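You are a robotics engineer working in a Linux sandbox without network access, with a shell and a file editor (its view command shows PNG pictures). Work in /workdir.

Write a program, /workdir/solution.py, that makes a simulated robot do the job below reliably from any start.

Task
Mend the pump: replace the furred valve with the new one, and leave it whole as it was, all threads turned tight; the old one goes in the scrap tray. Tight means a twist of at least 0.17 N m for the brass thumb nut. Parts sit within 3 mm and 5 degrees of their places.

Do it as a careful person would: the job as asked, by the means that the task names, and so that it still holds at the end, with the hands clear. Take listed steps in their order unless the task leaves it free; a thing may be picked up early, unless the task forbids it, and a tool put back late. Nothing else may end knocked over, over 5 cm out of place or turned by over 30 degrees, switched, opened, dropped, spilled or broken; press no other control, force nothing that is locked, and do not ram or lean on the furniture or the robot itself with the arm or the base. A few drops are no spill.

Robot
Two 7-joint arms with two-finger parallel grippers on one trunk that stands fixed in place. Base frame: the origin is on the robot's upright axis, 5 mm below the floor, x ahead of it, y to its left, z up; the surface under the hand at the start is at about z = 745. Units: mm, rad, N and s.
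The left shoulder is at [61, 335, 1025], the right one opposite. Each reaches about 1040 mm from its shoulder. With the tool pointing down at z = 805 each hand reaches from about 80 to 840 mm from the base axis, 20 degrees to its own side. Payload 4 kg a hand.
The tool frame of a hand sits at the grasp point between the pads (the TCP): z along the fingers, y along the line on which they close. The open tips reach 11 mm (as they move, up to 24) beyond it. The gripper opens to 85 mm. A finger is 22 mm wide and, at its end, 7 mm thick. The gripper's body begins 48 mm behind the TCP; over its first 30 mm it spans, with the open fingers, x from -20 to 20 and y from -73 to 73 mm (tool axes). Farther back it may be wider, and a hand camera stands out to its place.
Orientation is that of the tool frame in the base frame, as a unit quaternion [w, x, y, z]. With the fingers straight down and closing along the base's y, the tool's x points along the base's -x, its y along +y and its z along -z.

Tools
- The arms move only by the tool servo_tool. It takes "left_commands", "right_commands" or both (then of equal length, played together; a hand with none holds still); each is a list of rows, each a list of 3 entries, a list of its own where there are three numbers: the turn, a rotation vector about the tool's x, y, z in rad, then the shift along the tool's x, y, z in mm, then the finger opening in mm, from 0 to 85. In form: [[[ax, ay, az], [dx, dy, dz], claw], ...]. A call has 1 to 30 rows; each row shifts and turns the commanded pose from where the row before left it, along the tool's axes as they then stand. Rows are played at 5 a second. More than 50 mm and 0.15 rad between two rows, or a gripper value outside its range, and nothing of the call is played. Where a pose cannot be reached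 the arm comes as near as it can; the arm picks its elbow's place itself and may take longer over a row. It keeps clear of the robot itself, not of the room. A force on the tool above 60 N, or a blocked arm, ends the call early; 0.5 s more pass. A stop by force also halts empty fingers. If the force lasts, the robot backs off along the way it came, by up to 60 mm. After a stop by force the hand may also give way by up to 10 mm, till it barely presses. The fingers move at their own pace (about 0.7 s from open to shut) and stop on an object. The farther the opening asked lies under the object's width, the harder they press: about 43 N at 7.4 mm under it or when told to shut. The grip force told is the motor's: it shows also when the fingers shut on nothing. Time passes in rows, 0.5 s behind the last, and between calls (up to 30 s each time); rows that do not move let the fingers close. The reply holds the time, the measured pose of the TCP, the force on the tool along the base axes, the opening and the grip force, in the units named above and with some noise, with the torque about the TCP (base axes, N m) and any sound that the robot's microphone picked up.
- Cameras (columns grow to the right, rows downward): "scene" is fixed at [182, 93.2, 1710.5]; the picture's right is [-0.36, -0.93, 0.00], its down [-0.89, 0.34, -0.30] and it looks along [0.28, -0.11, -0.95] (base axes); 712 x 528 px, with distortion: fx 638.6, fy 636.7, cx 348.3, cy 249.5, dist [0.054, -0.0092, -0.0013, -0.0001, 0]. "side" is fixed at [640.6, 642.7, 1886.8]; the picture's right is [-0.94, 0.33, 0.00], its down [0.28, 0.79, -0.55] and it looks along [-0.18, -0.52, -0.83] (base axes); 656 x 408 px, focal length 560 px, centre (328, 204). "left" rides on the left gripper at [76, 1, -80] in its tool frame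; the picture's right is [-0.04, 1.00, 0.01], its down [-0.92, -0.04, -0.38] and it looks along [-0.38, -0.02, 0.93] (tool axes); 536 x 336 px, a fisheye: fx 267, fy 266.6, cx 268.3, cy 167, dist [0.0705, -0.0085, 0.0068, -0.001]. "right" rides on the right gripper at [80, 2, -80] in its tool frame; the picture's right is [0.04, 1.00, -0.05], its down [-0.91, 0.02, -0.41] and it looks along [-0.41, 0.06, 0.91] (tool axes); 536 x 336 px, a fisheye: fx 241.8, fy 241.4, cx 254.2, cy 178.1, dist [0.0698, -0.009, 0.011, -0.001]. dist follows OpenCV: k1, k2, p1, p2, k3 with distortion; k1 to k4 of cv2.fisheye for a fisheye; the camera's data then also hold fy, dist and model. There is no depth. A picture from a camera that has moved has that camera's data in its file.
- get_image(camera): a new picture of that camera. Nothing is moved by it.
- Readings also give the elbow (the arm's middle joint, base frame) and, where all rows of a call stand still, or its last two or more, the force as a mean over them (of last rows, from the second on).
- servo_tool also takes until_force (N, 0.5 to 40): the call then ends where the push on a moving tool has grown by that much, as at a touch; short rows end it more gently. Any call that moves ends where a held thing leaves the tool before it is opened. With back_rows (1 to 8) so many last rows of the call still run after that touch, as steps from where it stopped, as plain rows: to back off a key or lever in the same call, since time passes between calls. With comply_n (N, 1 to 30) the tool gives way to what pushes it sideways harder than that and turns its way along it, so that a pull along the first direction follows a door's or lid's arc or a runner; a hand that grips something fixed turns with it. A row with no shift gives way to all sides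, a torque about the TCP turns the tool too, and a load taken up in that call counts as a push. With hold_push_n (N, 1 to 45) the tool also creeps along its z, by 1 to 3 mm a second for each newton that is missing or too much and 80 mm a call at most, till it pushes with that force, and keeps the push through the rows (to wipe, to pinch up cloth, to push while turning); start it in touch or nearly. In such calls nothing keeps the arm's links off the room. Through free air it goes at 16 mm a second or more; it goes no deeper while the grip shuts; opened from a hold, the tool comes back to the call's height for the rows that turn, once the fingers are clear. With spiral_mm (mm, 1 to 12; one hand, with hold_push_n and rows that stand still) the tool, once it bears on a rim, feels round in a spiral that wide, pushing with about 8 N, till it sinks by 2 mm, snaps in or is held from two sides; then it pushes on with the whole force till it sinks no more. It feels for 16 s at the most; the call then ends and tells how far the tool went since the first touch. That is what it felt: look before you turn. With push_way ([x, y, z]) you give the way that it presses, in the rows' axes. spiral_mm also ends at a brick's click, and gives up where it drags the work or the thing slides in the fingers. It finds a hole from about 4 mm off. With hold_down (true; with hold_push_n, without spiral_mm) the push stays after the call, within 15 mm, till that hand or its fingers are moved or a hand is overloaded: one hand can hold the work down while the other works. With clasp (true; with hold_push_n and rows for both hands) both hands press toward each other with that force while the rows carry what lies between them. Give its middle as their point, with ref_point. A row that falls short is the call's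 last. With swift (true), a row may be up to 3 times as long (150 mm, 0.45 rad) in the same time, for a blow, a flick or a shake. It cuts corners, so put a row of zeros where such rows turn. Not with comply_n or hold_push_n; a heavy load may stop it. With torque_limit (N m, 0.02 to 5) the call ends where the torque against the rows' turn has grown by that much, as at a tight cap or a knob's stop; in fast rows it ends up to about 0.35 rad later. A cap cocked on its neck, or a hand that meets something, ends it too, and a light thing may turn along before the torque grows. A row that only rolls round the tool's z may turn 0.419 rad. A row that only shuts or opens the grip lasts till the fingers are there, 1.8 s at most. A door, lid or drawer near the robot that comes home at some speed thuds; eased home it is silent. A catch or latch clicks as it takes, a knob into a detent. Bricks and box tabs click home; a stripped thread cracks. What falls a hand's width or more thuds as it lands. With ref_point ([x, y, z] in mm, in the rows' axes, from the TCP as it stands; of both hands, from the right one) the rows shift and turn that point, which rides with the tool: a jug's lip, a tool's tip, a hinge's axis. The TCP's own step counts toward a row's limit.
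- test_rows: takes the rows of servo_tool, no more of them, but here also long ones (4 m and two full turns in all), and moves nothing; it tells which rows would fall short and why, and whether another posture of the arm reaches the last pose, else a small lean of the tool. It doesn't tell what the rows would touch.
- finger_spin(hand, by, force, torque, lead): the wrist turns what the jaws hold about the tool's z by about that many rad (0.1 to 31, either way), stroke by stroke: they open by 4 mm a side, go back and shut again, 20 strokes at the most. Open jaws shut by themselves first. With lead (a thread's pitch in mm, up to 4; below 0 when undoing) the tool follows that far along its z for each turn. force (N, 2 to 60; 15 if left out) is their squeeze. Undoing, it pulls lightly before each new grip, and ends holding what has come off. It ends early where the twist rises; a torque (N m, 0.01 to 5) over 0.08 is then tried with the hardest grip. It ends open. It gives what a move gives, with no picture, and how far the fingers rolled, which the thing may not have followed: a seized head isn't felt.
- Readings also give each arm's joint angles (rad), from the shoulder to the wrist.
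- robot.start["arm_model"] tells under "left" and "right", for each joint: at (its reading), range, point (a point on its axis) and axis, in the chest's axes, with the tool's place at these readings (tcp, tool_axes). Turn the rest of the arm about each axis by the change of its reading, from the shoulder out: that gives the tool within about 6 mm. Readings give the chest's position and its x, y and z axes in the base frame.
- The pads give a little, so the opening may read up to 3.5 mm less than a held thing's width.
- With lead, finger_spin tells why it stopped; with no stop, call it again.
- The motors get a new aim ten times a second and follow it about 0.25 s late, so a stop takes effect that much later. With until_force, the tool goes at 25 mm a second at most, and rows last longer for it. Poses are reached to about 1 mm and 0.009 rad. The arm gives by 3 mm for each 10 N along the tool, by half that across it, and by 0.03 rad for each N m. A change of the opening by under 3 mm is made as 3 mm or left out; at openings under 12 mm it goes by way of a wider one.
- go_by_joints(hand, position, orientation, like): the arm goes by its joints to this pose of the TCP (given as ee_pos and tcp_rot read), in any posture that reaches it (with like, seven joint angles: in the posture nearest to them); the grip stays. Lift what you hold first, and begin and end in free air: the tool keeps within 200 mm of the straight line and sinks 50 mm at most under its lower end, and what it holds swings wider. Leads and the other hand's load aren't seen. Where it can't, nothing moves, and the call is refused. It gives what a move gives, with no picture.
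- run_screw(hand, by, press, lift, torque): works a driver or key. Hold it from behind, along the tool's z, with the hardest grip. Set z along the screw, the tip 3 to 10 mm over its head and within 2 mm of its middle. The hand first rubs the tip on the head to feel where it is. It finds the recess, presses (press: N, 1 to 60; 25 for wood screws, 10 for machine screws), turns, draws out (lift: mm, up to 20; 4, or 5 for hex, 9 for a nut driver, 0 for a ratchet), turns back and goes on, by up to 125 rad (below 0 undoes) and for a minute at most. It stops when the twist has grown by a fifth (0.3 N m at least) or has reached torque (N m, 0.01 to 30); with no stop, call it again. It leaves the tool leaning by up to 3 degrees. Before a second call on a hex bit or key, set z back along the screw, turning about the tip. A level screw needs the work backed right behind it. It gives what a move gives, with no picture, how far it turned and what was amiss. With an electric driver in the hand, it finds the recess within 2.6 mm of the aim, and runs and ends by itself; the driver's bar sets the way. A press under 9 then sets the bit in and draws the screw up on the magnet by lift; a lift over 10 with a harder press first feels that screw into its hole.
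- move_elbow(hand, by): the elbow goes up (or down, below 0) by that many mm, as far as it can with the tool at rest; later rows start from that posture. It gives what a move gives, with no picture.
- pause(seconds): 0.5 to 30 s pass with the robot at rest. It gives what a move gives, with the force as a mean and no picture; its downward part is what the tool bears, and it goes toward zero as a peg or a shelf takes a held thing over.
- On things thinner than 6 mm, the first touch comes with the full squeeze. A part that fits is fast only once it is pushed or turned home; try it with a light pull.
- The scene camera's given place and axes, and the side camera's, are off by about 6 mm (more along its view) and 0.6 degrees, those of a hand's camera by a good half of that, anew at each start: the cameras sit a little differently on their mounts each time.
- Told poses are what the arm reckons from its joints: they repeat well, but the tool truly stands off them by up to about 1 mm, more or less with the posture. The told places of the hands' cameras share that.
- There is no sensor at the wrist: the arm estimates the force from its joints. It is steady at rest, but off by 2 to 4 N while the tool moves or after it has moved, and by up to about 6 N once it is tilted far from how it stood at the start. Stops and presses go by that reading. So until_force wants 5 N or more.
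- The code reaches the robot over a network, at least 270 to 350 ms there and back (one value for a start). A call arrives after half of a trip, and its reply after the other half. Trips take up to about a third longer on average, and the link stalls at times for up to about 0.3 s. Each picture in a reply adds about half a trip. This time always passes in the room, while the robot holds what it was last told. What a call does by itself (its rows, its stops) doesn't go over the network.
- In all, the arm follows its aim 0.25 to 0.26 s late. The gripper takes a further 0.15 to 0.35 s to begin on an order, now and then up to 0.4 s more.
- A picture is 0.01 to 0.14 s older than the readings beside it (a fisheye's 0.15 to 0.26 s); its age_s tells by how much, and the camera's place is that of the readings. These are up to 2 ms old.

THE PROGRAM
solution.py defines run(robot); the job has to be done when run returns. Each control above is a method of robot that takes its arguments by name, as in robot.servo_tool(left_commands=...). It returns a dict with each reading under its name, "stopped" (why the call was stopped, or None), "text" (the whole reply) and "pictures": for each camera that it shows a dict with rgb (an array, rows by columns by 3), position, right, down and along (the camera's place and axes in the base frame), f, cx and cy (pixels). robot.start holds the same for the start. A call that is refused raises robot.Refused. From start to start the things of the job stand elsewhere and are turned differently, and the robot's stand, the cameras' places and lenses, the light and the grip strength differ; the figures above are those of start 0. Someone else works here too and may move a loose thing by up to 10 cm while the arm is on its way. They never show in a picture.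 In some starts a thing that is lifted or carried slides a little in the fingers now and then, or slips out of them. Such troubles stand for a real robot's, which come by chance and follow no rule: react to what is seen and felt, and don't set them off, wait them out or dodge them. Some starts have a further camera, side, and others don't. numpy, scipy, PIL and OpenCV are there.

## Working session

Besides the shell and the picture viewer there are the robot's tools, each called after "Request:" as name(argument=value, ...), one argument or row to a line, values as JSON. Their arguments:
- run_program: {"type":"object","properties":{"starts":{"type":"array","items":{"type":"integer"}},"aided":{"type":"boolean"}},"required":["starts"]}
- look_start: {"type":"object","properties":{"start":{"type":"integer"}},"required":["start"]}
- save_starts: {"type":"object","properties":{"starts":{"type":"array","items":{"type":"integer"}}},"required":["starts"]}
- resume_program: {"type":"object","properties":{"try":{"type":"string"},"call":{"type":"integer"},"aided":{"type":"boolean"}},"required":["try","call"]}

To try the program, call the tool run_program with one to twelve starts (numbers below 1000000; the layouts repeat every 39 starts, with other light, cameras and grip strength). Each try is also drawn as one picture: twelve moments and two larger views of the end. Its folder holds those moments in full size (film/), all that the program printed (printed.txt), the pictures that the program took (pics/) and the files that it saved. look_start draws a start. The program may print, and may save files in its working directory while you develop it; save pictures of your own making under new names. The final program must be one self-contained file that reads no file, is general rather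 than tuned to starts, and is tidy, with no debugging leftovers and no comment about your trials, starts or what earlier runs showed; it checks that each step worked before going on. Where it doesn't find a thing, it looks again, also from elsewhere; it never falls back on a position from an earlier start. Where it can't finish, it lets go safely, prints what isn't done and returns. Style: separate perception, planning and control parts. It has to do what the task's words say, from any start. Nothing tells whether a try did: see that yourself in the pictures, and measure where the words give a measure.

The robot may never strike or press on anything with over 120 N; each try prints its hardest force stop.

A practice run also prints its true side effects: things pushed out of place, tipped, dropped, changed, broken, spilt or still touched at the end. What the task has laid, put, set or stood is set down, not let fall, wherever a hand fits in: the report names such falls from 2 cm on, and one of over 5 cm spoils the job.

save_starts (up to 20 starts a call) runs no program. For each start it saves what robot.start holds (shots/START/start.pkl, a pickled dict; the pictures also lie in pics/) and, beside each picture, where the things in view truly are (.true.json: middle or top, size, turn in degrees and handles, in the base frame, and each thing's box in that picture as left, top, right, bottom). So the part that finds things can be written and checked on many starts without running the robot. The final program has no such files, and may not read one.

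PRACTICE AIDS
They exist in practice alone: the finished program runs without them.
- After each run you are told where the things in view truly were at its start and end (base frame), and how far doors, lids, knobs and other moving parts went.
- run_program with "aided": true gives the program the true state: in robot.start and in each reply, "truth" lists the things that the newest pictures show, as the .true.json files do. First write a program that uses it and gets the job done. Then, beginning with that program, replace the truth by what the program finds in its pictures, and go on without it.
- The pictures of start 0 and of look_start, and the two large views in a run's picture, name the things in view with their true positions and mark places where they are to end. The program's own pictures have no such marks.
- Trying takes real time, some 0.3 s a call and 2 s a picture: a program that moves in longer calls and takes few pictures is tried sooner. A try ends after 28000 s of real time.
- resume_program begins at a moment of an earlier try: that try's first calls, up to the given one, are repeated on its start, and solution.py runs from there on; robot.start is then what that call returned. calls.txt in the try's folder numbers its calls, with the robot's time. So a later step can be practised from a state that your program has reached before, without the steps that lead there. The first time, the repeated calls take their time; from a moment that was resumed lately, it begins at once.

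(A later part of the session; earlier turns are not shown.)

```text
carry t 73.4 tip [485.68 -57.14 898.8 ] yaw 306.0 F [-0.1  0.2  0.9] Tz 0.03 w 13.3 gf 47.0 
   HELD [(array([-0.68,  0.14, -1.8 ]), 0)]
carry t 76.1 tip [427.48  21.56 763.9 ] yaw 306.1 F [0.2 0.3 1.4] Tz 0.07 w 13.3 gf 46.9 
   HELD [(array([-0.48,  0.44, -1.9 ]), 0)]
71.91902732849121

start 24: the program ran to its end; ended at 85 s after 48 calls; force stops 0; side effects: none; picture: runs/013_start24/film.png
truly, at the start (base frame, mm): valve middle [390.0, 17.0, 750.0], turned -105.0 degrees; pump head middle [472.0, -4.0, 852.0], turned -99.0 degrees; brass thumb nut middle [510.0, -10.0, 852.0], turned 80.0 degrees; brass thumb nut middle [439.0, 40.0, 851.0], turned -99.0 degrees; brass thumb nut middle [427.0, -36.0, 851.0], turned -99.0 degrees; pump scrap top [593.0, 3.0, 742.0], turned 150.0 degrees; spacer tube middle [312.0, -261.0, 786.0], turned -73.0 degrees; spacer tube middle [327.0, -309.0, 786.0], turned -73.0 degrees; spacer tube middle [342.0, -356.0, 786.0], turned -73.0 degrees; spacer holder middle [327.0, -309.0, 751.0], turned -73.0 degrees; vent dome middle [551.0, -377.0, 759.0], turned -20.0 degrees
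truly, at the end (base frame, mm): valve middle [391.0, 17.0, 750.0], turned -105.0 degrees; pump head middle [472.0, -4.0, 852.0], turned -99.0 degrees; brass thumb nut middle [510.0, -10.0, 852.0], turned 80.0 degrees; brass thumb nut middle [439.0, 40.0, 851.0], turned -99.0 degrees; brass thumb nut middle [427.0, -36.0, 851.0], turned -99.0 degrees; pump scrap top [593.0, 3.0, 742.0], turned 150.0 degrees; scrap tray middle [593.0, 3.0, 750.0], turned 150.0 degrees; spacer tube middle [312.0, -261.0, 786.0], turned -73.0 degrees; spacer tube middle [327.0, -309.0, 786.0], turned -73.0 degrees; spacer holder middle [327.0, -309.0, 751.0], turned -73.0 degrees; spacer tube middle [342.0, -356.0, 786.0], turned -73.0 degrees; sealing washer middle [257.0, -501.0, 742.0], turned -144.0 degrees; thumb nut middle [223.0, -546.0, 745.0], turned -93.0 degrees; vent base middle [380.0, -568.0, 786.0], turned -54.0 degrees; sealing washer middle [287.0, -400.0, 742.0], turned -64.0 degrees; sealing washer middle [242.0, -365.0, 742.0], turned -62.0 degrees
park t 3.6 tip [ 300.39  520.72 1059.7 ] yaw 103.8 F [-0.1 -1.  -0.3] Tz 0.0 w 85.1 gf 0.1 
over t 5.8 tip [ 371.4    -2.25 1067.8 ] yaw 8.0 F [ 0.   0.4 -0.9] Tz 0.05 w 85.1 gf 0.0 
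survey t 8.1 tip [461.75  -2.5  889.4 ] yaw -3.0 F [0.3 0.  0.1] Tz -0.05 w 85.1 gf 0.2 
survey t 11.8 tip [461.43  -2.9  889.7 ] yaw -95.3 F [0.9 0.5 0.1] Tz 0.06 w 85.1 gf 0.1 
survey t 15.4 tip [462.14  -3.15 890.2 ] yaw -187.0 F [ 1.  -0.6 -0.9] Tz 0.18 w 85.1 gf 0.0 
survey t 19.1 tip [462.37  -2.4  889.5 ] yaw -278.3 F [ 1.6 -0.5  0.4] Tz 0.1 w 85.1 gf 0.0 
knob 875 t 24.1 tip [462.26  -2.27 874.2 ] yaw -278.1 F [ 0.3 -0.4  1.2] Tz 0.05 w 0.0 gf 31.9 ['stopped in row 6 (right hand): the force on the tool changed by as muc']
over t 35.9 tip [ 370.76   -2.19 1066.8 ] yaw -8.9 F [-1.  -0.2  0.4] Tz -0.09 w 85.1 gf 0.1 
survey t 38.1 tip [461.95  -2.4  889.7 ] yaw 2.9 F [-1.2  0.4 -0.7] Tz -0.03 w 85.1 gf 0.0 
survey t 41.8 tip [462.    -2.53 889.8 ] yaw 94.9 F [-1.3  0.2 -0.6] Tz -0.05 w 85.1 gf 0.1 
survey t 46.2 tip [462.1   -2.26 890.1 ] yaw 186.2 F [-0.6  0.1 -1.4] Tz -0.02 w 85.1 gf 0.0 
survey t 49.9 tip [462.34  -3.59 889.6 ] yaw 277.9 F [ 0.3  0.4 -0.4] Tz -0.08 w 85.1 gf 0.0 
knob 875 t 54.6 tip [462.17  -2.5  874.8 ] yaw 278.0 F [-0.8  0.   0.9] Tz 0.09 w 0.0 gf 32.0 ['stopped in row 6 (left hand): the force on the tool changed by as much']
valve t 71.4 tip [389.21  17.86 782.5 ] yaw -15.3 F [-1.4 -0.3  0.5] Tz -0.06 w 30.1 gf 0.2 
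carry t 76.9 tip [461.66  -2.28 899.7 ] yaw -15.3 F [-0.9  0.5 -0.9] Tz 0.06 w 13.4 gf 39.8 
   HELD [(array([ 1.34,  0.28, -1.7 ]), 0)]
carry t 79.6 tip [389.95  16.84 763.  ] yaw -15.3 F [-0.1 -0.4 -0.8] Tz 0.01 w 13.4 gf 40.0 
   HELD [(array([ 0.05,  0.16, -2.  ]), 0)]
72.37857222557068

start 30: the program ran to its end; ended at 89 s after 48 calls; force stops 0; side effects: none; picture: runs/013_start30/film.png
truly, at the start (base frame, mm): valve middle [330.0, 117.0, 753.0], turned 154.0 degrees; pump head middle [420.0, -45.0, 854.0], turned -85.0 degrees; brass thumb nut middle [458.0, -42.0, 853.0], turned 23.0 degrees; brass thumb nut middle [378.0, -12.0, 854.0], turned -121.0 degrees; brass thumb nut middle [385.0, -86.0, 853.0], turned -127.0 degrees; pump scrap top [444.0, -193.0, 746.0], turned -74.0 degrees; spacer tube middle [365.0, -385.0, 792.0], turned -79.0 degrees; spacer tube middle [375.0, -437.0, 792.0], turned -79.0 degrees; scrap tray middle [444.0, -193.0, 754.0], turned -74.0 degrees; vent dome middle [513.0, -411.0, 762.0], turned -50.0 degrees; spacer tube middle [385.0, -488.0, 792.0], turned -79.0 degrees; spacer holder middle [375.0, -437.0, 755.0], turned -79.0 degrees; sealing washer middle [277.0, -441.0, 746.0], turned -99.0 degrees; sealing washer middle [302.0, -485.0, 746.0], turned -83.0 degrees; sealing washer middle [335.0, -550.0, 746.0], turned -64.0 degrees; thumb nut middle [374.0, -582.0, 749.0], turned -74.0 degrees
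truly, at the end (base frame, mm): valve middle [330.0, 116.0, 753.0], turned 154.0 degrees; pump head middle [420.0, -45.0, 854.0], turned -85.0 degrees; brass thumb nut middle [458.0, -42.0, 853.0], turned 23.0 degrees; brass thumb nut middle [378.0, -12.0, 854.0], turned -121.0 degrees; brass thumb nut middle [385.0, -86.0, 853.0], turned -127.0 degrees; pump scrap top [444.0, -193.0, 746.0], turned -74.0 degrees; spacer tube middle [385.0, -488.0, 792.0], turned -79.0 degrees; spacer tube middle [375.0, -437.0, 792.0], turned -79.0 degrees; spacer tube middle [365.0, -385.0, 792.0], turned -79.0 degrees; scrap tray middle [444.0, -193.0, 754.0], turned -74.0 degrees; sealing washer middle [302.0, -485.0, 746.0], turned -83.0 degrees; sealing washer middle [335.0, -550.0, 746.0], turned -64.0 degrees; thumb nut middle [374.0, -582.0, 749.0], turned -74.0 degrees; sealing washer middle [277.0, -441.0, 746.0], turned -99.0 degrees; spacer holder middle [375.0, -437.0, 755.0], turned -79.0 degrees; red plug middle [644.0, 323.0, 748.0], turned -85.0 degrees
joints t 8.8 tip [ 457.36 -293.7  1030.  ] yaw 0.0 F [-1.9  1.9  1.2] Tz 0.08 w 85.1 gf 0.0 
[2.313, -0.792, 1.382, 1.602, 0.78, 1.682, 2.244] [-0.75, 0.784, -1.689, 1.546, 0.778, 1.674, 2.255]
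park t 12.5 tip [ 299.52  520.37 1059.4 ] yaw 103.6 F [ 0.2 -0.4  1.1] Tz 0.04 w 85.1 gf 0.2 
over t 15.0 tip [ 320.75  -45.89 1071.9 ] yaw 7.9 F [-1.5  0.3  0.6] Tz 0.07 w 85.1 gf 0.0 
survey t 17.5 tip [410.75 -45.75 889.5 ] yaw -3.4 F [-1.3  0.4  0.1] Tz 0.06 w 85.1 gf 0.1 
survey t 21.3 tip [411.77 -46.2  890.  ] yaw -95.4 F [-1.2  3.8 -0.3] Tz 0.01 w 85.1 gf 0.1 
survey t 25.0 tip [411.41 -46.5  889.8 ] yaw -186.8 F [0.1 1.7 0.1] Tz 0.0 w 85.1 gf 0.1 
survey t 28.7 tip [411.2  -45.77 890.4 ] yaw -278.6 F [ 0.   0.8 -0.6] Tz 0.03 w 85.1 gf 0.1 
knob 875 t 33.1 tip [410.67 -46.61 876.1 ] yaw -278.5 F [0.1 0.8 0.8] Tz 0.0 w 0.0 gf 39.3 ['stopped in row 5 (right hand): the force on the tool changed by as muc']
over t 44.8 tip [ 319.85  -46.44 1070.5 ] yaw -16.0 F [-1.2 -0.1  0.1] Tz 0.1 w 85.1 gf 0.0 
survey t 48.1 tip [410.51 -45.71 890.6 ] yaw -4.5 F [-0.7  0.3  0.3] Tz 0.0 w 85.1 gf 0.1 
survey t 52.5 tip [410.67 -46.1  889.3 ] yaw 87.1 F [-0.7  0.1  0.4] Tz 0.1 w 85.1 gf 0.1 
survey t 56.2 tip [411.1 -46.1 889.4] yaw 178.9 F [0.  0.9 0.2] Tz 0.11 w 85.1 gf 0.2 
survey t 59.9 tip [410.03 -45.83 888.9 ] yaw 270.4 F [-0.2  1.7  1.3] Tz 0.12 w 85.1 gf 0.1 
knob 875 t 64.7 tip [411.43 -46.37 875.7 ] yaw 270.6 F [-1.6  1.4  1.4] Tz 0.14 w 0.0 gf 39.4 ['stopped in row 6 (left hand): the force on the tool changed by as much']
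valve t 74.4 tip [330.38 117.47 786.9 ] yaw 296.5 F [-1.5  1.  -0.1] Tz 0.14 w 30.0 gf 0.0 
carry t 81.0 tip [410.52 -46.55 899.3 ] yaw 296.5 F [-1.7 -0.1 -0.3] Tz -0.04 w 13.2 gf 48.4 
   HELD [(array([ 0.48, -0.45, -2.3 ]), 0)]
carry t 84.2 tip [330.22 117.65 767.2 ] yaw 296.5 F [-0.4  0.1  1.1] Tz 0.05 w 13.2 gf 48.9 
   HELD [(array([-0.22, -0.65, -2.2 ]), 0)]
70.25156164169312
```

```bash
cd /workdir; ls runs
```

```text
003_start0
004_start0
006_start0
007_start0
008_start0
009_start0
010_start0
011_start0
012_start0
013_start13
013_start19
013_start20
013_start21
013_start24
013_start28
013_start3
013_start30
013_start36
013_start6
013_start7
013_start8
```

```bash
cd /workdir && ls && ls dev runs | head -80 && cat dev/arm0.py && cat dev/e9.py
```

```text
dev
pics
runs
shots
solution.py
start0
dev:
a.png
arm0.py
base.py
e1.py
e2.py
e3.py
e4.py
e5.py
e6.py
e7.py
e8.py
e9.py
m0.png
m1.png
m2.png
m3.png
mont.py
tab.py
tab.txt
truth.py

runs:
003_start0
004_start0
006_start0
007_start0
008_start0
009_start0
010_start0
011_start0
012_start0
013_start13
013_start19
013_start20
013_start21
013_start24
013_start28
013_start3
013_start30
013_start36
013_start6
013_start7
013_start8
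import math, time, pickle
import cv2
import numpy as np
from scipy.spatial.transform import Rotation
np.set_printoptions(precision=2, suppress=True, linewidth=200)
UP=np.array([0.,0.,1.])
TIP=24.0; WRIST=309.5+TIP; STRETCH=727.0
POINT_DOWN=np.diag([-1.,1.,-1.])
def turn(v): return Rotation.from_rotvec(v).as_matrix()
def wrap(a): return (a+math.pi)%(2*math.pi)-math.pi
class Arm:
    def __init__(s,robot,side):
        s.robot=robot; s.side=side; s.sign=1 if side=='left' else -1
        s.shoulder=np.array([60.,330.*s.sign,1024.7]); s.pics=[]
        s.reply=robot.start; s.opening=min(85.,s.read('gripper_width'))
        if s.read('grasp_force')>10: s.opening=0
        s.sync()
    def read(s,k): return s.reply[s.side+'_'+k]
    @property
    def axes(s):
        w,x,y,z=s.read('tcp_rot'); return Rotation.from_quat([x,y,z,w]).as_matrix()
    @property
    def tip(s): return np.array(s.read('ee_pos'))+TIP*s.axes[:,2]
    @property
    def width(s): return s.read('gripper_width')
    @property
    def force(s): return np.array(s.read('ft_force'))
    def mid(s,p): return math.atan2(p[1]-s.shoulder[1],p[0]-s.shoulder[0])+s.sign*math.pi
    @property
    def yaw(s):
        m=s.axes@POINT_DOWN; a=math.atan2(m[1,0]-m[0,1],m[0,0]+m[1,1])
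        g=s.mid(s.tip)-s.sign*s.read('joint angles')[6]
        return g+wrap(a-g)
    def sync(s,gain=1.0):
        p,R=np.array(s.read('ee_pos')),s.axes
        if gain>=1: s.aim,s.aimR=p,R; s.goal=s.tip; s.goal_yaw=s.yaw
        else:
            s.aim=s.aim+gain*(p-s.aim); s.aimR=s.aimR@turn(gain*Rotation.from_matrix(s.aimR.T@R).as_rotvec())
    def lean(s,p):
        d=np.asarray(p)-s.shoulder; h=math.hypot(d[0],d[1]); r=math.hypot(h,d[2])
        c=(r*r+WRIST**2-STRETCH**2)/(2*r*WRIST)
        return max(0.,math.pi/2+math.atan2(d[2],h)-math.acos(np.clip(c,-1,1)))
    def pose(s,p,yaw):
        d=np.asarray(p)-s.shoulder; ax=np.cross(d,UP); ax/=np.linalg.norm(ax)
        R=turn(ax*s.lean(p))@turn(UP*yaw)@POINT_DOWN
        return p-TIP*R[:,2],R
    def go(s,*legs,loaded=False,**opt):
        rows=[];p,yaw,w=s.goal,s.goal_yaw,s.opening
        for leg in legs:
            q=np.array(leg.get('to',p),float)+UP*leg.get('up',0); y=leg.get('yaw',yaw); w=leg.get('opening',w)
            n=max(leg.get('rows',1),math.ceil(np.linalg.norm(q-p)/leg.get('step',40)),math.ceil(abs(y-yaw)/leg.get('roll',0.14)))
            rows+=[(p+(q-p)*k/n,yaw+(y-yaw)*k/n,w,np.linalg.norm(q-p)+abs(y-yaw)>0) for k in range(1,n+1)]
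            p,yaw=q,y
        for i in range(0,len(rows),30):
            cmd=[]
            for p,yaw,w,moves in rows[i:i+30]:
                a,R=s.pose(p,yaw) if moves else (s.aim,s.aimR)
                cmd.append([np.round(Rotation.from_matrix(s.aimR.T@R).as_rotvec(),6).tolist(),np.round(s.aimR.T@(a-s.aim),4).tolist(),float(w)])
                s.aim,s.aimR,s.goal,s.goal_yaw,s.opening=a,R,p,yaw,w
            s.reply=s.robot.servo_tool(**{s.side+'_commands':cmd},**opt)
            if s.reply['stopped']:
                if 'until_force' in opt:
                    s.aim[2]=s.read('ee_pos')[2]; s.goal=np.array([*s.goal[:2],s.tip[2]])
                else: s.sync()
                break
            if not loaded: s.sync(0.35 if np.linalg.norm(s.aim-s.read('ee_pos'))<1.3 else 0.99)
        return s.reply['stopped']
    def show(s,tag):
        print(tag,'t',s.reply['clock'],'tip',s.tip,'yaw %.1f'%np.degrees(s.yaw),'F',s.force,'Tz',s.read('torque')[2],'w',s.width,'gf',s.read('grasp_force'),[l[:70] for l in s.reply['text'].split('\n') if not l.startswith(('left_','right_','chest','clock','left joints','right joints'))] or '')
    def pic(s,tag='',cam=None):
        cam=cam or s.side
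        r=s.robot.get_image(camera=cam); P=r['pictures'][cam]
        P['tip']=s.tip;P['R']=s.axes;P['tag']=tag;P['cam']=cam;P['truth']=r.get('truth'); P['w']=s.width; P['q']=s.read('joint angles')
        s.pics.append(P); pickle.dump(s.pics,open(s.side+'_pics.pkl','wb'))
        return P
def things(rep,name): return [t for t in rep['truth'] if t['name']==name]
def circ(N):
    A=np.c_[2*N[:,:2],np.ones(3)]; x=np.linalg.solve(A,(N[:,:2]**2).sum(1)); return x[:2]
def run(robot):
    t0=time.time()
    arms=[Arm(robot,'left'),Arm(robot,'right')]
    N=np.array([t['centre'] for t in things(robot.start,'brass thumb nut')]); ax=circ(N)
    top=things(robot.start,'pump head')[0]['foot_top_z'][1]
    V=things(robot.start,'valve')[0]; v=np.array(V['centre'][:2]); table=V['foot_top_z'][0]
    tray=np.array(things(robot.start,'pump scrap')[0]['top'][:2])
    def park(A):
        p=np.array([300,520*A.sign,1060])
        A.go(dict(to=[*A.goal[:2],max(A.goal[2],top+60)]),dict(to=p,yaw=A.mid(p)+np.clip(A.goal_yaw-A.mid(p),-2,2),step=48))
    for A in arms:
        q=A.read('joint angles')
        if q[1]<0:
            like=[wrap(q[0]+math.pi),-q[1],wrap(q[2]+math.pi),*q[3:]]
            try:
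                A.reply=robot.go_by_joints(hand=A.side,position=A.read('ee_pos'),orientation=A.read('tcp_rot'),like=like); A.sync(); A.show('joints'); print(q,A.read('joint angles'))
            except robot.Refused as e: print('refused',e)
    arms.sort(key=lambda A:-np.linalg.norm(A.shoulder[:2]-v))
    park(arms[1]); arms[1].show('park')
    for A in arms:
        mid=A.mid(ax); sg=np.sign(A.goal_yaw-mid)
        A.go(dict(to=[ax[0]-90,ax[1],table+330],yaw=mid+sg*2.6)); A.pic('over'); A.show('over')
        for k in (2.4,0.8,-0.8,-2.4):
            A.go(dict(to=[*ax,top+15],yaw=mid+sg*k)); A.pic('survey'); A.show('survey')
        A.go(dict(opening=0),dict(to=[*ax,top+6])); A.go(dict(up=-15,step=2),until_force=5); A.show('knob %d'%top); A.pic('knob')
        A.go(dict(up=25),dict(opening=30)); A.pic('w30')
        if A is arms[0]: park(A); A.pic(cam='scene')
    A.go(dict(to=[*tray,top+25],yaw=A.mid(tray)+np.clip(A.goal_yaw-A.mid(tray),-2.5,2.5))); A.pic('tray')
    for k in range(3):
        y=math.atan2(*(v-ax)[::-1])+math.pi; y=A.mid(v)+np.clip(wrap(y-A.mid(v)),-2.9,2.9)
        A.go(dict(to=[*A.goal[:2],top+25]),dict(to=[*v,top+25],yaw=y)); P=A.pic('valve high')
        A.go(dict(to=[*v,table+45])); P=A.pic('valve'); A.show('valve')
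        v2=np.array(things(P,'valve')[0]['centre'][:2])
        if np.linalg.norm(v2-v)<2: break
        print('MOVED',v,v2); v=v2
    A.go(dict(to=[*v,table+13.5],step=10),dict(opening=0),loaded=True); A.pic('grip')
    for legs in ([dict(to=[*v,top+25]),dict(to=[*ax,top+25])],[dict(to=[*v,top+25]),dict(to=[*v,table+25])]):
        A.go(*legs); A.show('carry'); P=A.pic('held'); print('   HELD',[(np.array(t['centre'])-A.tip,t['tilt']) for t in things(P,'valve')])
    A.go(dict(to=[*v,table+10],step=2),until_force=5); A.go(dict(opening=30),dict(up=40))
    print(time.time()-t0)
```

```bash
cd /workdir && cat dev/e6.py dev/e7.py dev/e8.py dev/truth.py dev/mont.py; nproc; free -g
```

```text
def undo(A,c):
    mid=A.mid(c); H=2.8
    p=c+UP*2.2
    A.go(dict(to=[*A.goal[:2],max(A.goal[2],905)]),dict(to=[c[0],c[1],905],yaw=mid-H,opening=34),dict(to=p,step=12)); A.show('at')
    for i in range(14):
        p=p+UP*(2*H/6.283)
        A.go(dict(opening=0),dict(to=p,yaw=mid+H,roll=0.4),dict(up=4,step=4),dict(rows=1),loaded=True); A.show('pull')
        if A.tip[2]>p[2]+2.7 and A.force[2]>-5: break
        A.go(dict(to=p),dict(opening=32),dict(yaw=mid-H,roll=0.4)); A.show('back')
    A.pic('off')
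def run(robot):
    t0=time.time()
    L=Arm(robot,'left'); R=Arm(robot,'right')
    nuts=[np.array(t['centre']) for t in things(robot.start,'brass thumb nut')]
    R.go(dict(to=[380,-420,1080],yaw=R.mid([380,-420])+2.0)); R.show('park')
    for rv in ([0,0,0.4],[0.02,0,0.4],[0.05,0,0.3]):
        try: print(rv,robot.test_rows(left_commands=[[rv,[40,0,0],50]])['text'])
        except robot.Refused as e: print(rv,e)
    for n,spot in zip(nuts,([380,140],[330,110],[330,60])):
        c=np.array([n[0],n[1],850.3]); undo(L,c)
        L.go(dict(up=10,step=10),dict(to=[c[0],c[1],900]),dict(to=[*spot,900],yaw=L.mid(spot)+2.2),dict(to=[*spot,755])); L.show('over'); L.pic('over')
        L.go(dict(to=[*spot,742],step=2),until_force=5); L.show('down')
        L.go(dict(opening=40),dict(up=30)); L.pic('parked'); print(time.time()-t0)
    ax=np.array([444.7,16.5])
    L.go(dict(to=[*L.goal[:2],900]),dict(to=[*ax,900],yaw=np.radians(177),opening=45)); L.pic('head')
    L.go(dict(yaw=np.radians(-3),roll=0.3)); L.pic('head')
    L.go(dict(to=[*ax,858],step=15)); L.pic('head'); L.show('head')
    L.go(dict(opening=0),loaded=True); L.show('grip')
    L.go(dict(up=4,step=2),dict(rows=2)); L.show('lift');
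    L.go(dict(up=45,step=5),dict(rows=2)); L.show('lift'); L.pic('lifted')
    R.go(dict(to=[445,-230,960],yaw=R.mid([445,-200])-1.9));R.show('R'); R.pic('side')
    L.go(dict(to=[310,-50,907]),dict(to=[310,-50,785]));
    L.go(dict(to=[310,-50,755],step=2),until_force=5); L.show('down')
    L.go(dict(opening=45),dict(up=40)); L.pic('parked')
    L.go(dict(to=[*L.goal[:2],900]),dict(to=[*ax,885],opening=60)); P=L.pic('open'); print(P['truth'])
    L.go(dict(to=[*ax,870],yaw=np.radians(90),roll=0.3)); L.pic('open')
    L.go(dict(to=[ax[0]-50,ax[1],880],yaw=np.radians(180))); L.pic('open'); L.pic(cam='scene')
    print(time.time()-t0)
def T(P,n): print('   ',n,[(t['centre'],t['yaw'],t['tilt']) for t in things(P,n)])
def run(robot):
    t0=time.time()
    L=Arm(robot,'left'); R=Arm(robot,'right')
    R.go(dict(to=[380,-420,1080]))
    for rv,d in (([0,0,0.3],[2,0,0]),([0,0,-0.3],[-5,0,0]),([0,0,0.3],[10,0,0]),([0,0,-0.3],[0,0,-10]),([0.01,0,0.3],[0,0,0]),([-0.03,0,-0.3],[0,0,0]),([0,0,0.3],[1,0,0])):
        try: robot.servo_tool(right_commands=[[rv,d,50]]); print(rv,d,'ok')
        except robot.Refused as e: print(rv,d,e)
    ax=np.array([444.9,16.4]); v=np.array([534,131.]); tray=[435,-149]
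    L.go(dict(to=[*ax,870],opening=0)); L.go(dict(to=[*ax,845],step=2),until_force=5); L.show('stem top')
    L.go(dict(up=5),dict(opening=26)); L.go(dict(to=[*ax,830],step=2),until_force=5); L.show('disc top'); L.pic('disc')
    L.go(dict(up=2.5),dict(opening=0),loaded=True); L.show('grip'); L.pic('grip')
    L.go(dict(up=3,step=1),dict(rows=2)); L.show('lift')
    L.go(dict(up=10,step=3),dict(up=30)); L.show('lift'); L.pic('lifted')
    L.go(dict(to=[*tray,890]),dict(to=[*tray,775])); L.go(dict(to=[*tray,750],step=2),until_force=5); L.show('in tray')
    L.go(dict(opening=26),dict(up=50)); P=L.pic('tray'); T(P,'furred valve')
    L.go(dict(to=[*tray,890]),dict(to=[ax[0]+30,ax[1],875],opening=85)); L.pic('seat')
    L.go(dict(to=[*ax,890],opening=26),dict(to=[*v,890],yaw=np.radians(235)),dict(to=[*v,790])); L.pic('new')
    L.go(dict(to=[*v,745],step=3),until_force=5); L.show('disc top')
    L.go(dict(up=2.5),dict(opening=0),loaded=True); L.show('grip'); L.pic('grip')
    L.go(dict(to=[*v,890]),dict(to=[*ax,890],yaw=np.radians(207)),dict(to=[*ax,856])); L.pic('over')
    for d in ([0,0],[1,0],[0,-1],[-2,0],[0,2],[3,0],[0,0]):
        L.go(dict(to=[*L.goal[:2],854],step=5),dict(to=[*(ax+d),854])); L.go(dict(to=[*(ax+d),835],step=2),until_force=8); L.show(str(d))
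    L.go(dict(opening=26),dict(up=30)); P=L.pic('set'); T(P,'valve')
    h=[310,-50.1]
    L.go(dict(to=[*ax,900]),dict(to=[*h,900],yaw=np.radians(-3),opening=45),dict(to=[*h,800]),dict(to=[*h,766],step=10),dict(opening=0),loaded=True)
    L.go(dict(to=[*h,900]),dict(to=[*ax,900]),dict(to=[*ax,888]));L.pic('head over')
    for d in ([0,0],[1,0],[0,-1],[-1,0],[0,1],[-2,0],[0,2],[0,0]):
        L.go(dict(to=[*L.goal[:2],886],step=5),dict(to=[*(ax+d),886])); L.go(dict(to=[*(ax+d),850],step=2),until_force=8); L.show(str(d))
    if L.tip[2]<860: L.go(dict(opening=45),dict(up=35))
    P=L.pic('set'); T(P,'pump head')
    print(time.time()-t0)
def T(P,n): print('   ',[(t['centre'],t['yaw'],t['tilt']) for t in things(P,n) if t['centre'][2]>800])
def run(robot):
    t0=time.time()
    L=Arm(robot,'left'); R=Arm(robot,'right'); H=2.8
    for c,spot,d,n in (([493,13.9],[379.8,139.4],[0,0],11),([416.8,56.1],[330.3,110.1],[1.3,0.9],2),([412.8,-19.9],[330.6,60.3],[-0.8,1.4],2)):
        c=np.array(c); mid=L.mid(c)
        L.go(dict(to=[*L.goal[:2],900]),dict(to=[*spot,900],yaw=np.radians(230),opening=40),dict(to=[*spot,765]),dict(to=[*spot,746.8],step=8),dict(opening=0),loaded=True); L.show('grip')
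        L.go(dict(to=[*spot,900]),dict(to=[*c,900],yaw=mid+H),dict(to=[*(c+d),868])); T(L.pic('over'),'brass thumb nut')
        L.go(dict(to=[*(c+d),850],step=1.5),until_force=5); L.show(str(d))
        P=L.pic('on'); T(P,'brass thumb nut')
        p=np.array([*(c+d),L.tip[2]])
        for i in range(n):
            p=p-UP*(2*H/6.283)
            st=L.go(dict(opening=0),dict(up=-1.0 if i==0 else 0),dict(to=p-UP*(1.0 if i==0 else 0),yaw=mid-H,roll=0.3),loaded=True,torque_limit=0.25); L.show('turn')
            if i==0:
                P=L.pic('on'); T(P,'brass thumb nut')
                L.go(dict(to=p+UP*3),dict(rows=1),loaded=True); L.show('pull'); p[:2]=c
                if L.tip[2]>p[2]+2: return
            if st: 
                p[2]=L.tip[2]
                P=L.pic('on'); T(P,'brass thumb nut')
                L.go(dict(opening=32),dict(to=p),dict(yaw=mid+0.5,roll=0.4))
                L.go(dict(opening=0),dict(yaw=mid-0.5,roll=0.06),torque_limit=0.3,loaded=True); L.show('final')
                if L.reply['stopped']: break
            L.go(dict(to=p),dict(opening=32),dict(yaw=mid+H,roll=0.4))
            if i<2: P=L.pic('on'); T(P,'brass thumb nut')
        L.go(dict(opening=34),dict(up=20)); P=L.pic('on'); T(P,'brass thumb nut')
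    print(time.time()-t0)
import json,glob,pickle
def truth(s):
    T={}
    for f in glob.glob(f'/workdir/shots/{s}/pics/*.true.json'):
        for t in json.load(open(f))['things']:
            T[(t['name'],tuple(t.get('centre',t.get('top'))))]=t
    return list(T.values())
def start(s): return pickle.load(open(f'/workdir/shots/{s}/start.pkl','rb'))
if __name__=='__main__':
  for s in range(39):
    T=truth(s); d=start(s)
    g=lambda n:[( [int(x) for x in t.get('centre',t.get('top'))],int(t['yaw']),t.get('tilt')) for t in T if t['name']==n]
    print(s,len(d['pictures']),'head',g('pump head'),[t['size'][0] for t in T if t['name']=='pump head'],'valve',g('valve'),'tray',g('pump scrap'),g('leaflet'))
import sys,pickle,cv2,numpy as np
# mont.py pkl out scale cols idx...
P=pickle.load(open(sys.argv[1],'rb')); sc=float(sys.argv[3]); cols=int(sys.argv[4])
idx=[int(i) for i in sys.argv[5:]] or range(len(P))
ims=[]
for i in idx:
    m=cv2.resize(np.ascontiguousarray(P[i]['rgb'][...,::-1]),(int(536*sc),int(336*sc)),interpolation=cv2.INTER_CUBIC if sc>1 else cv2.INTER_AREA)
    cv2.putText(m,f"{i} {P[i].get('tag','')}",(5,18),0,0.55,(0,255,255),2); ims.append(m)
while len(ims)%cols: ims.append(ims[0]*0)
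cv2.imwrite(sys.argv[2],np.vstack([np.hstack(ims[i:i+cols]) for i in range(0,len(ims),cols)]))
2
               total        used        free      shared  buff/cache   available
Mem:               3           0           3           0           0           3
Swap:              0           0           0
```

```bash
cd /workdir && python3 dev/mont.py runs/013_start7/left_pics.pkl dev/m0.png 0.9 4; python3 dev/mont.py runs/013_start7/right_pics.pkl dev/m1.png 0.9 4; ls -la runs/013_start7
```

```text
total 13012
drwxr-xr-x  4 agent agent    4096 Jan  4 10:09 .
drwxr-xr-x 23 agent agent    4096 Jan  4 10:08 ..
-rw-r--r--  1 agent agent     951 Jan  1  1970 calls.txt
drwxr-xr-x  2 agent agent    4096 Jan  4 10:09 film
-rw-r--r--  1 agent agent 1298366 Jan  1  1970 film.png
-rw-r--r--  1 agent agent 4933445 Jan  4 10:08 left_pics.pkl
drwxr-xr-x  2 agent agent    4096 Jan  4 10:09 pics
-rw-r--r--  1 agent agent    1778 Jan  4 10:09 printed.txt
-rw-r--r--  1 agent agent 7054577 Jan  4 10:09 right_pics.pkl
-rw-r--r--  1 agent agent    6719 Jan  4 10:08 solution.py
```

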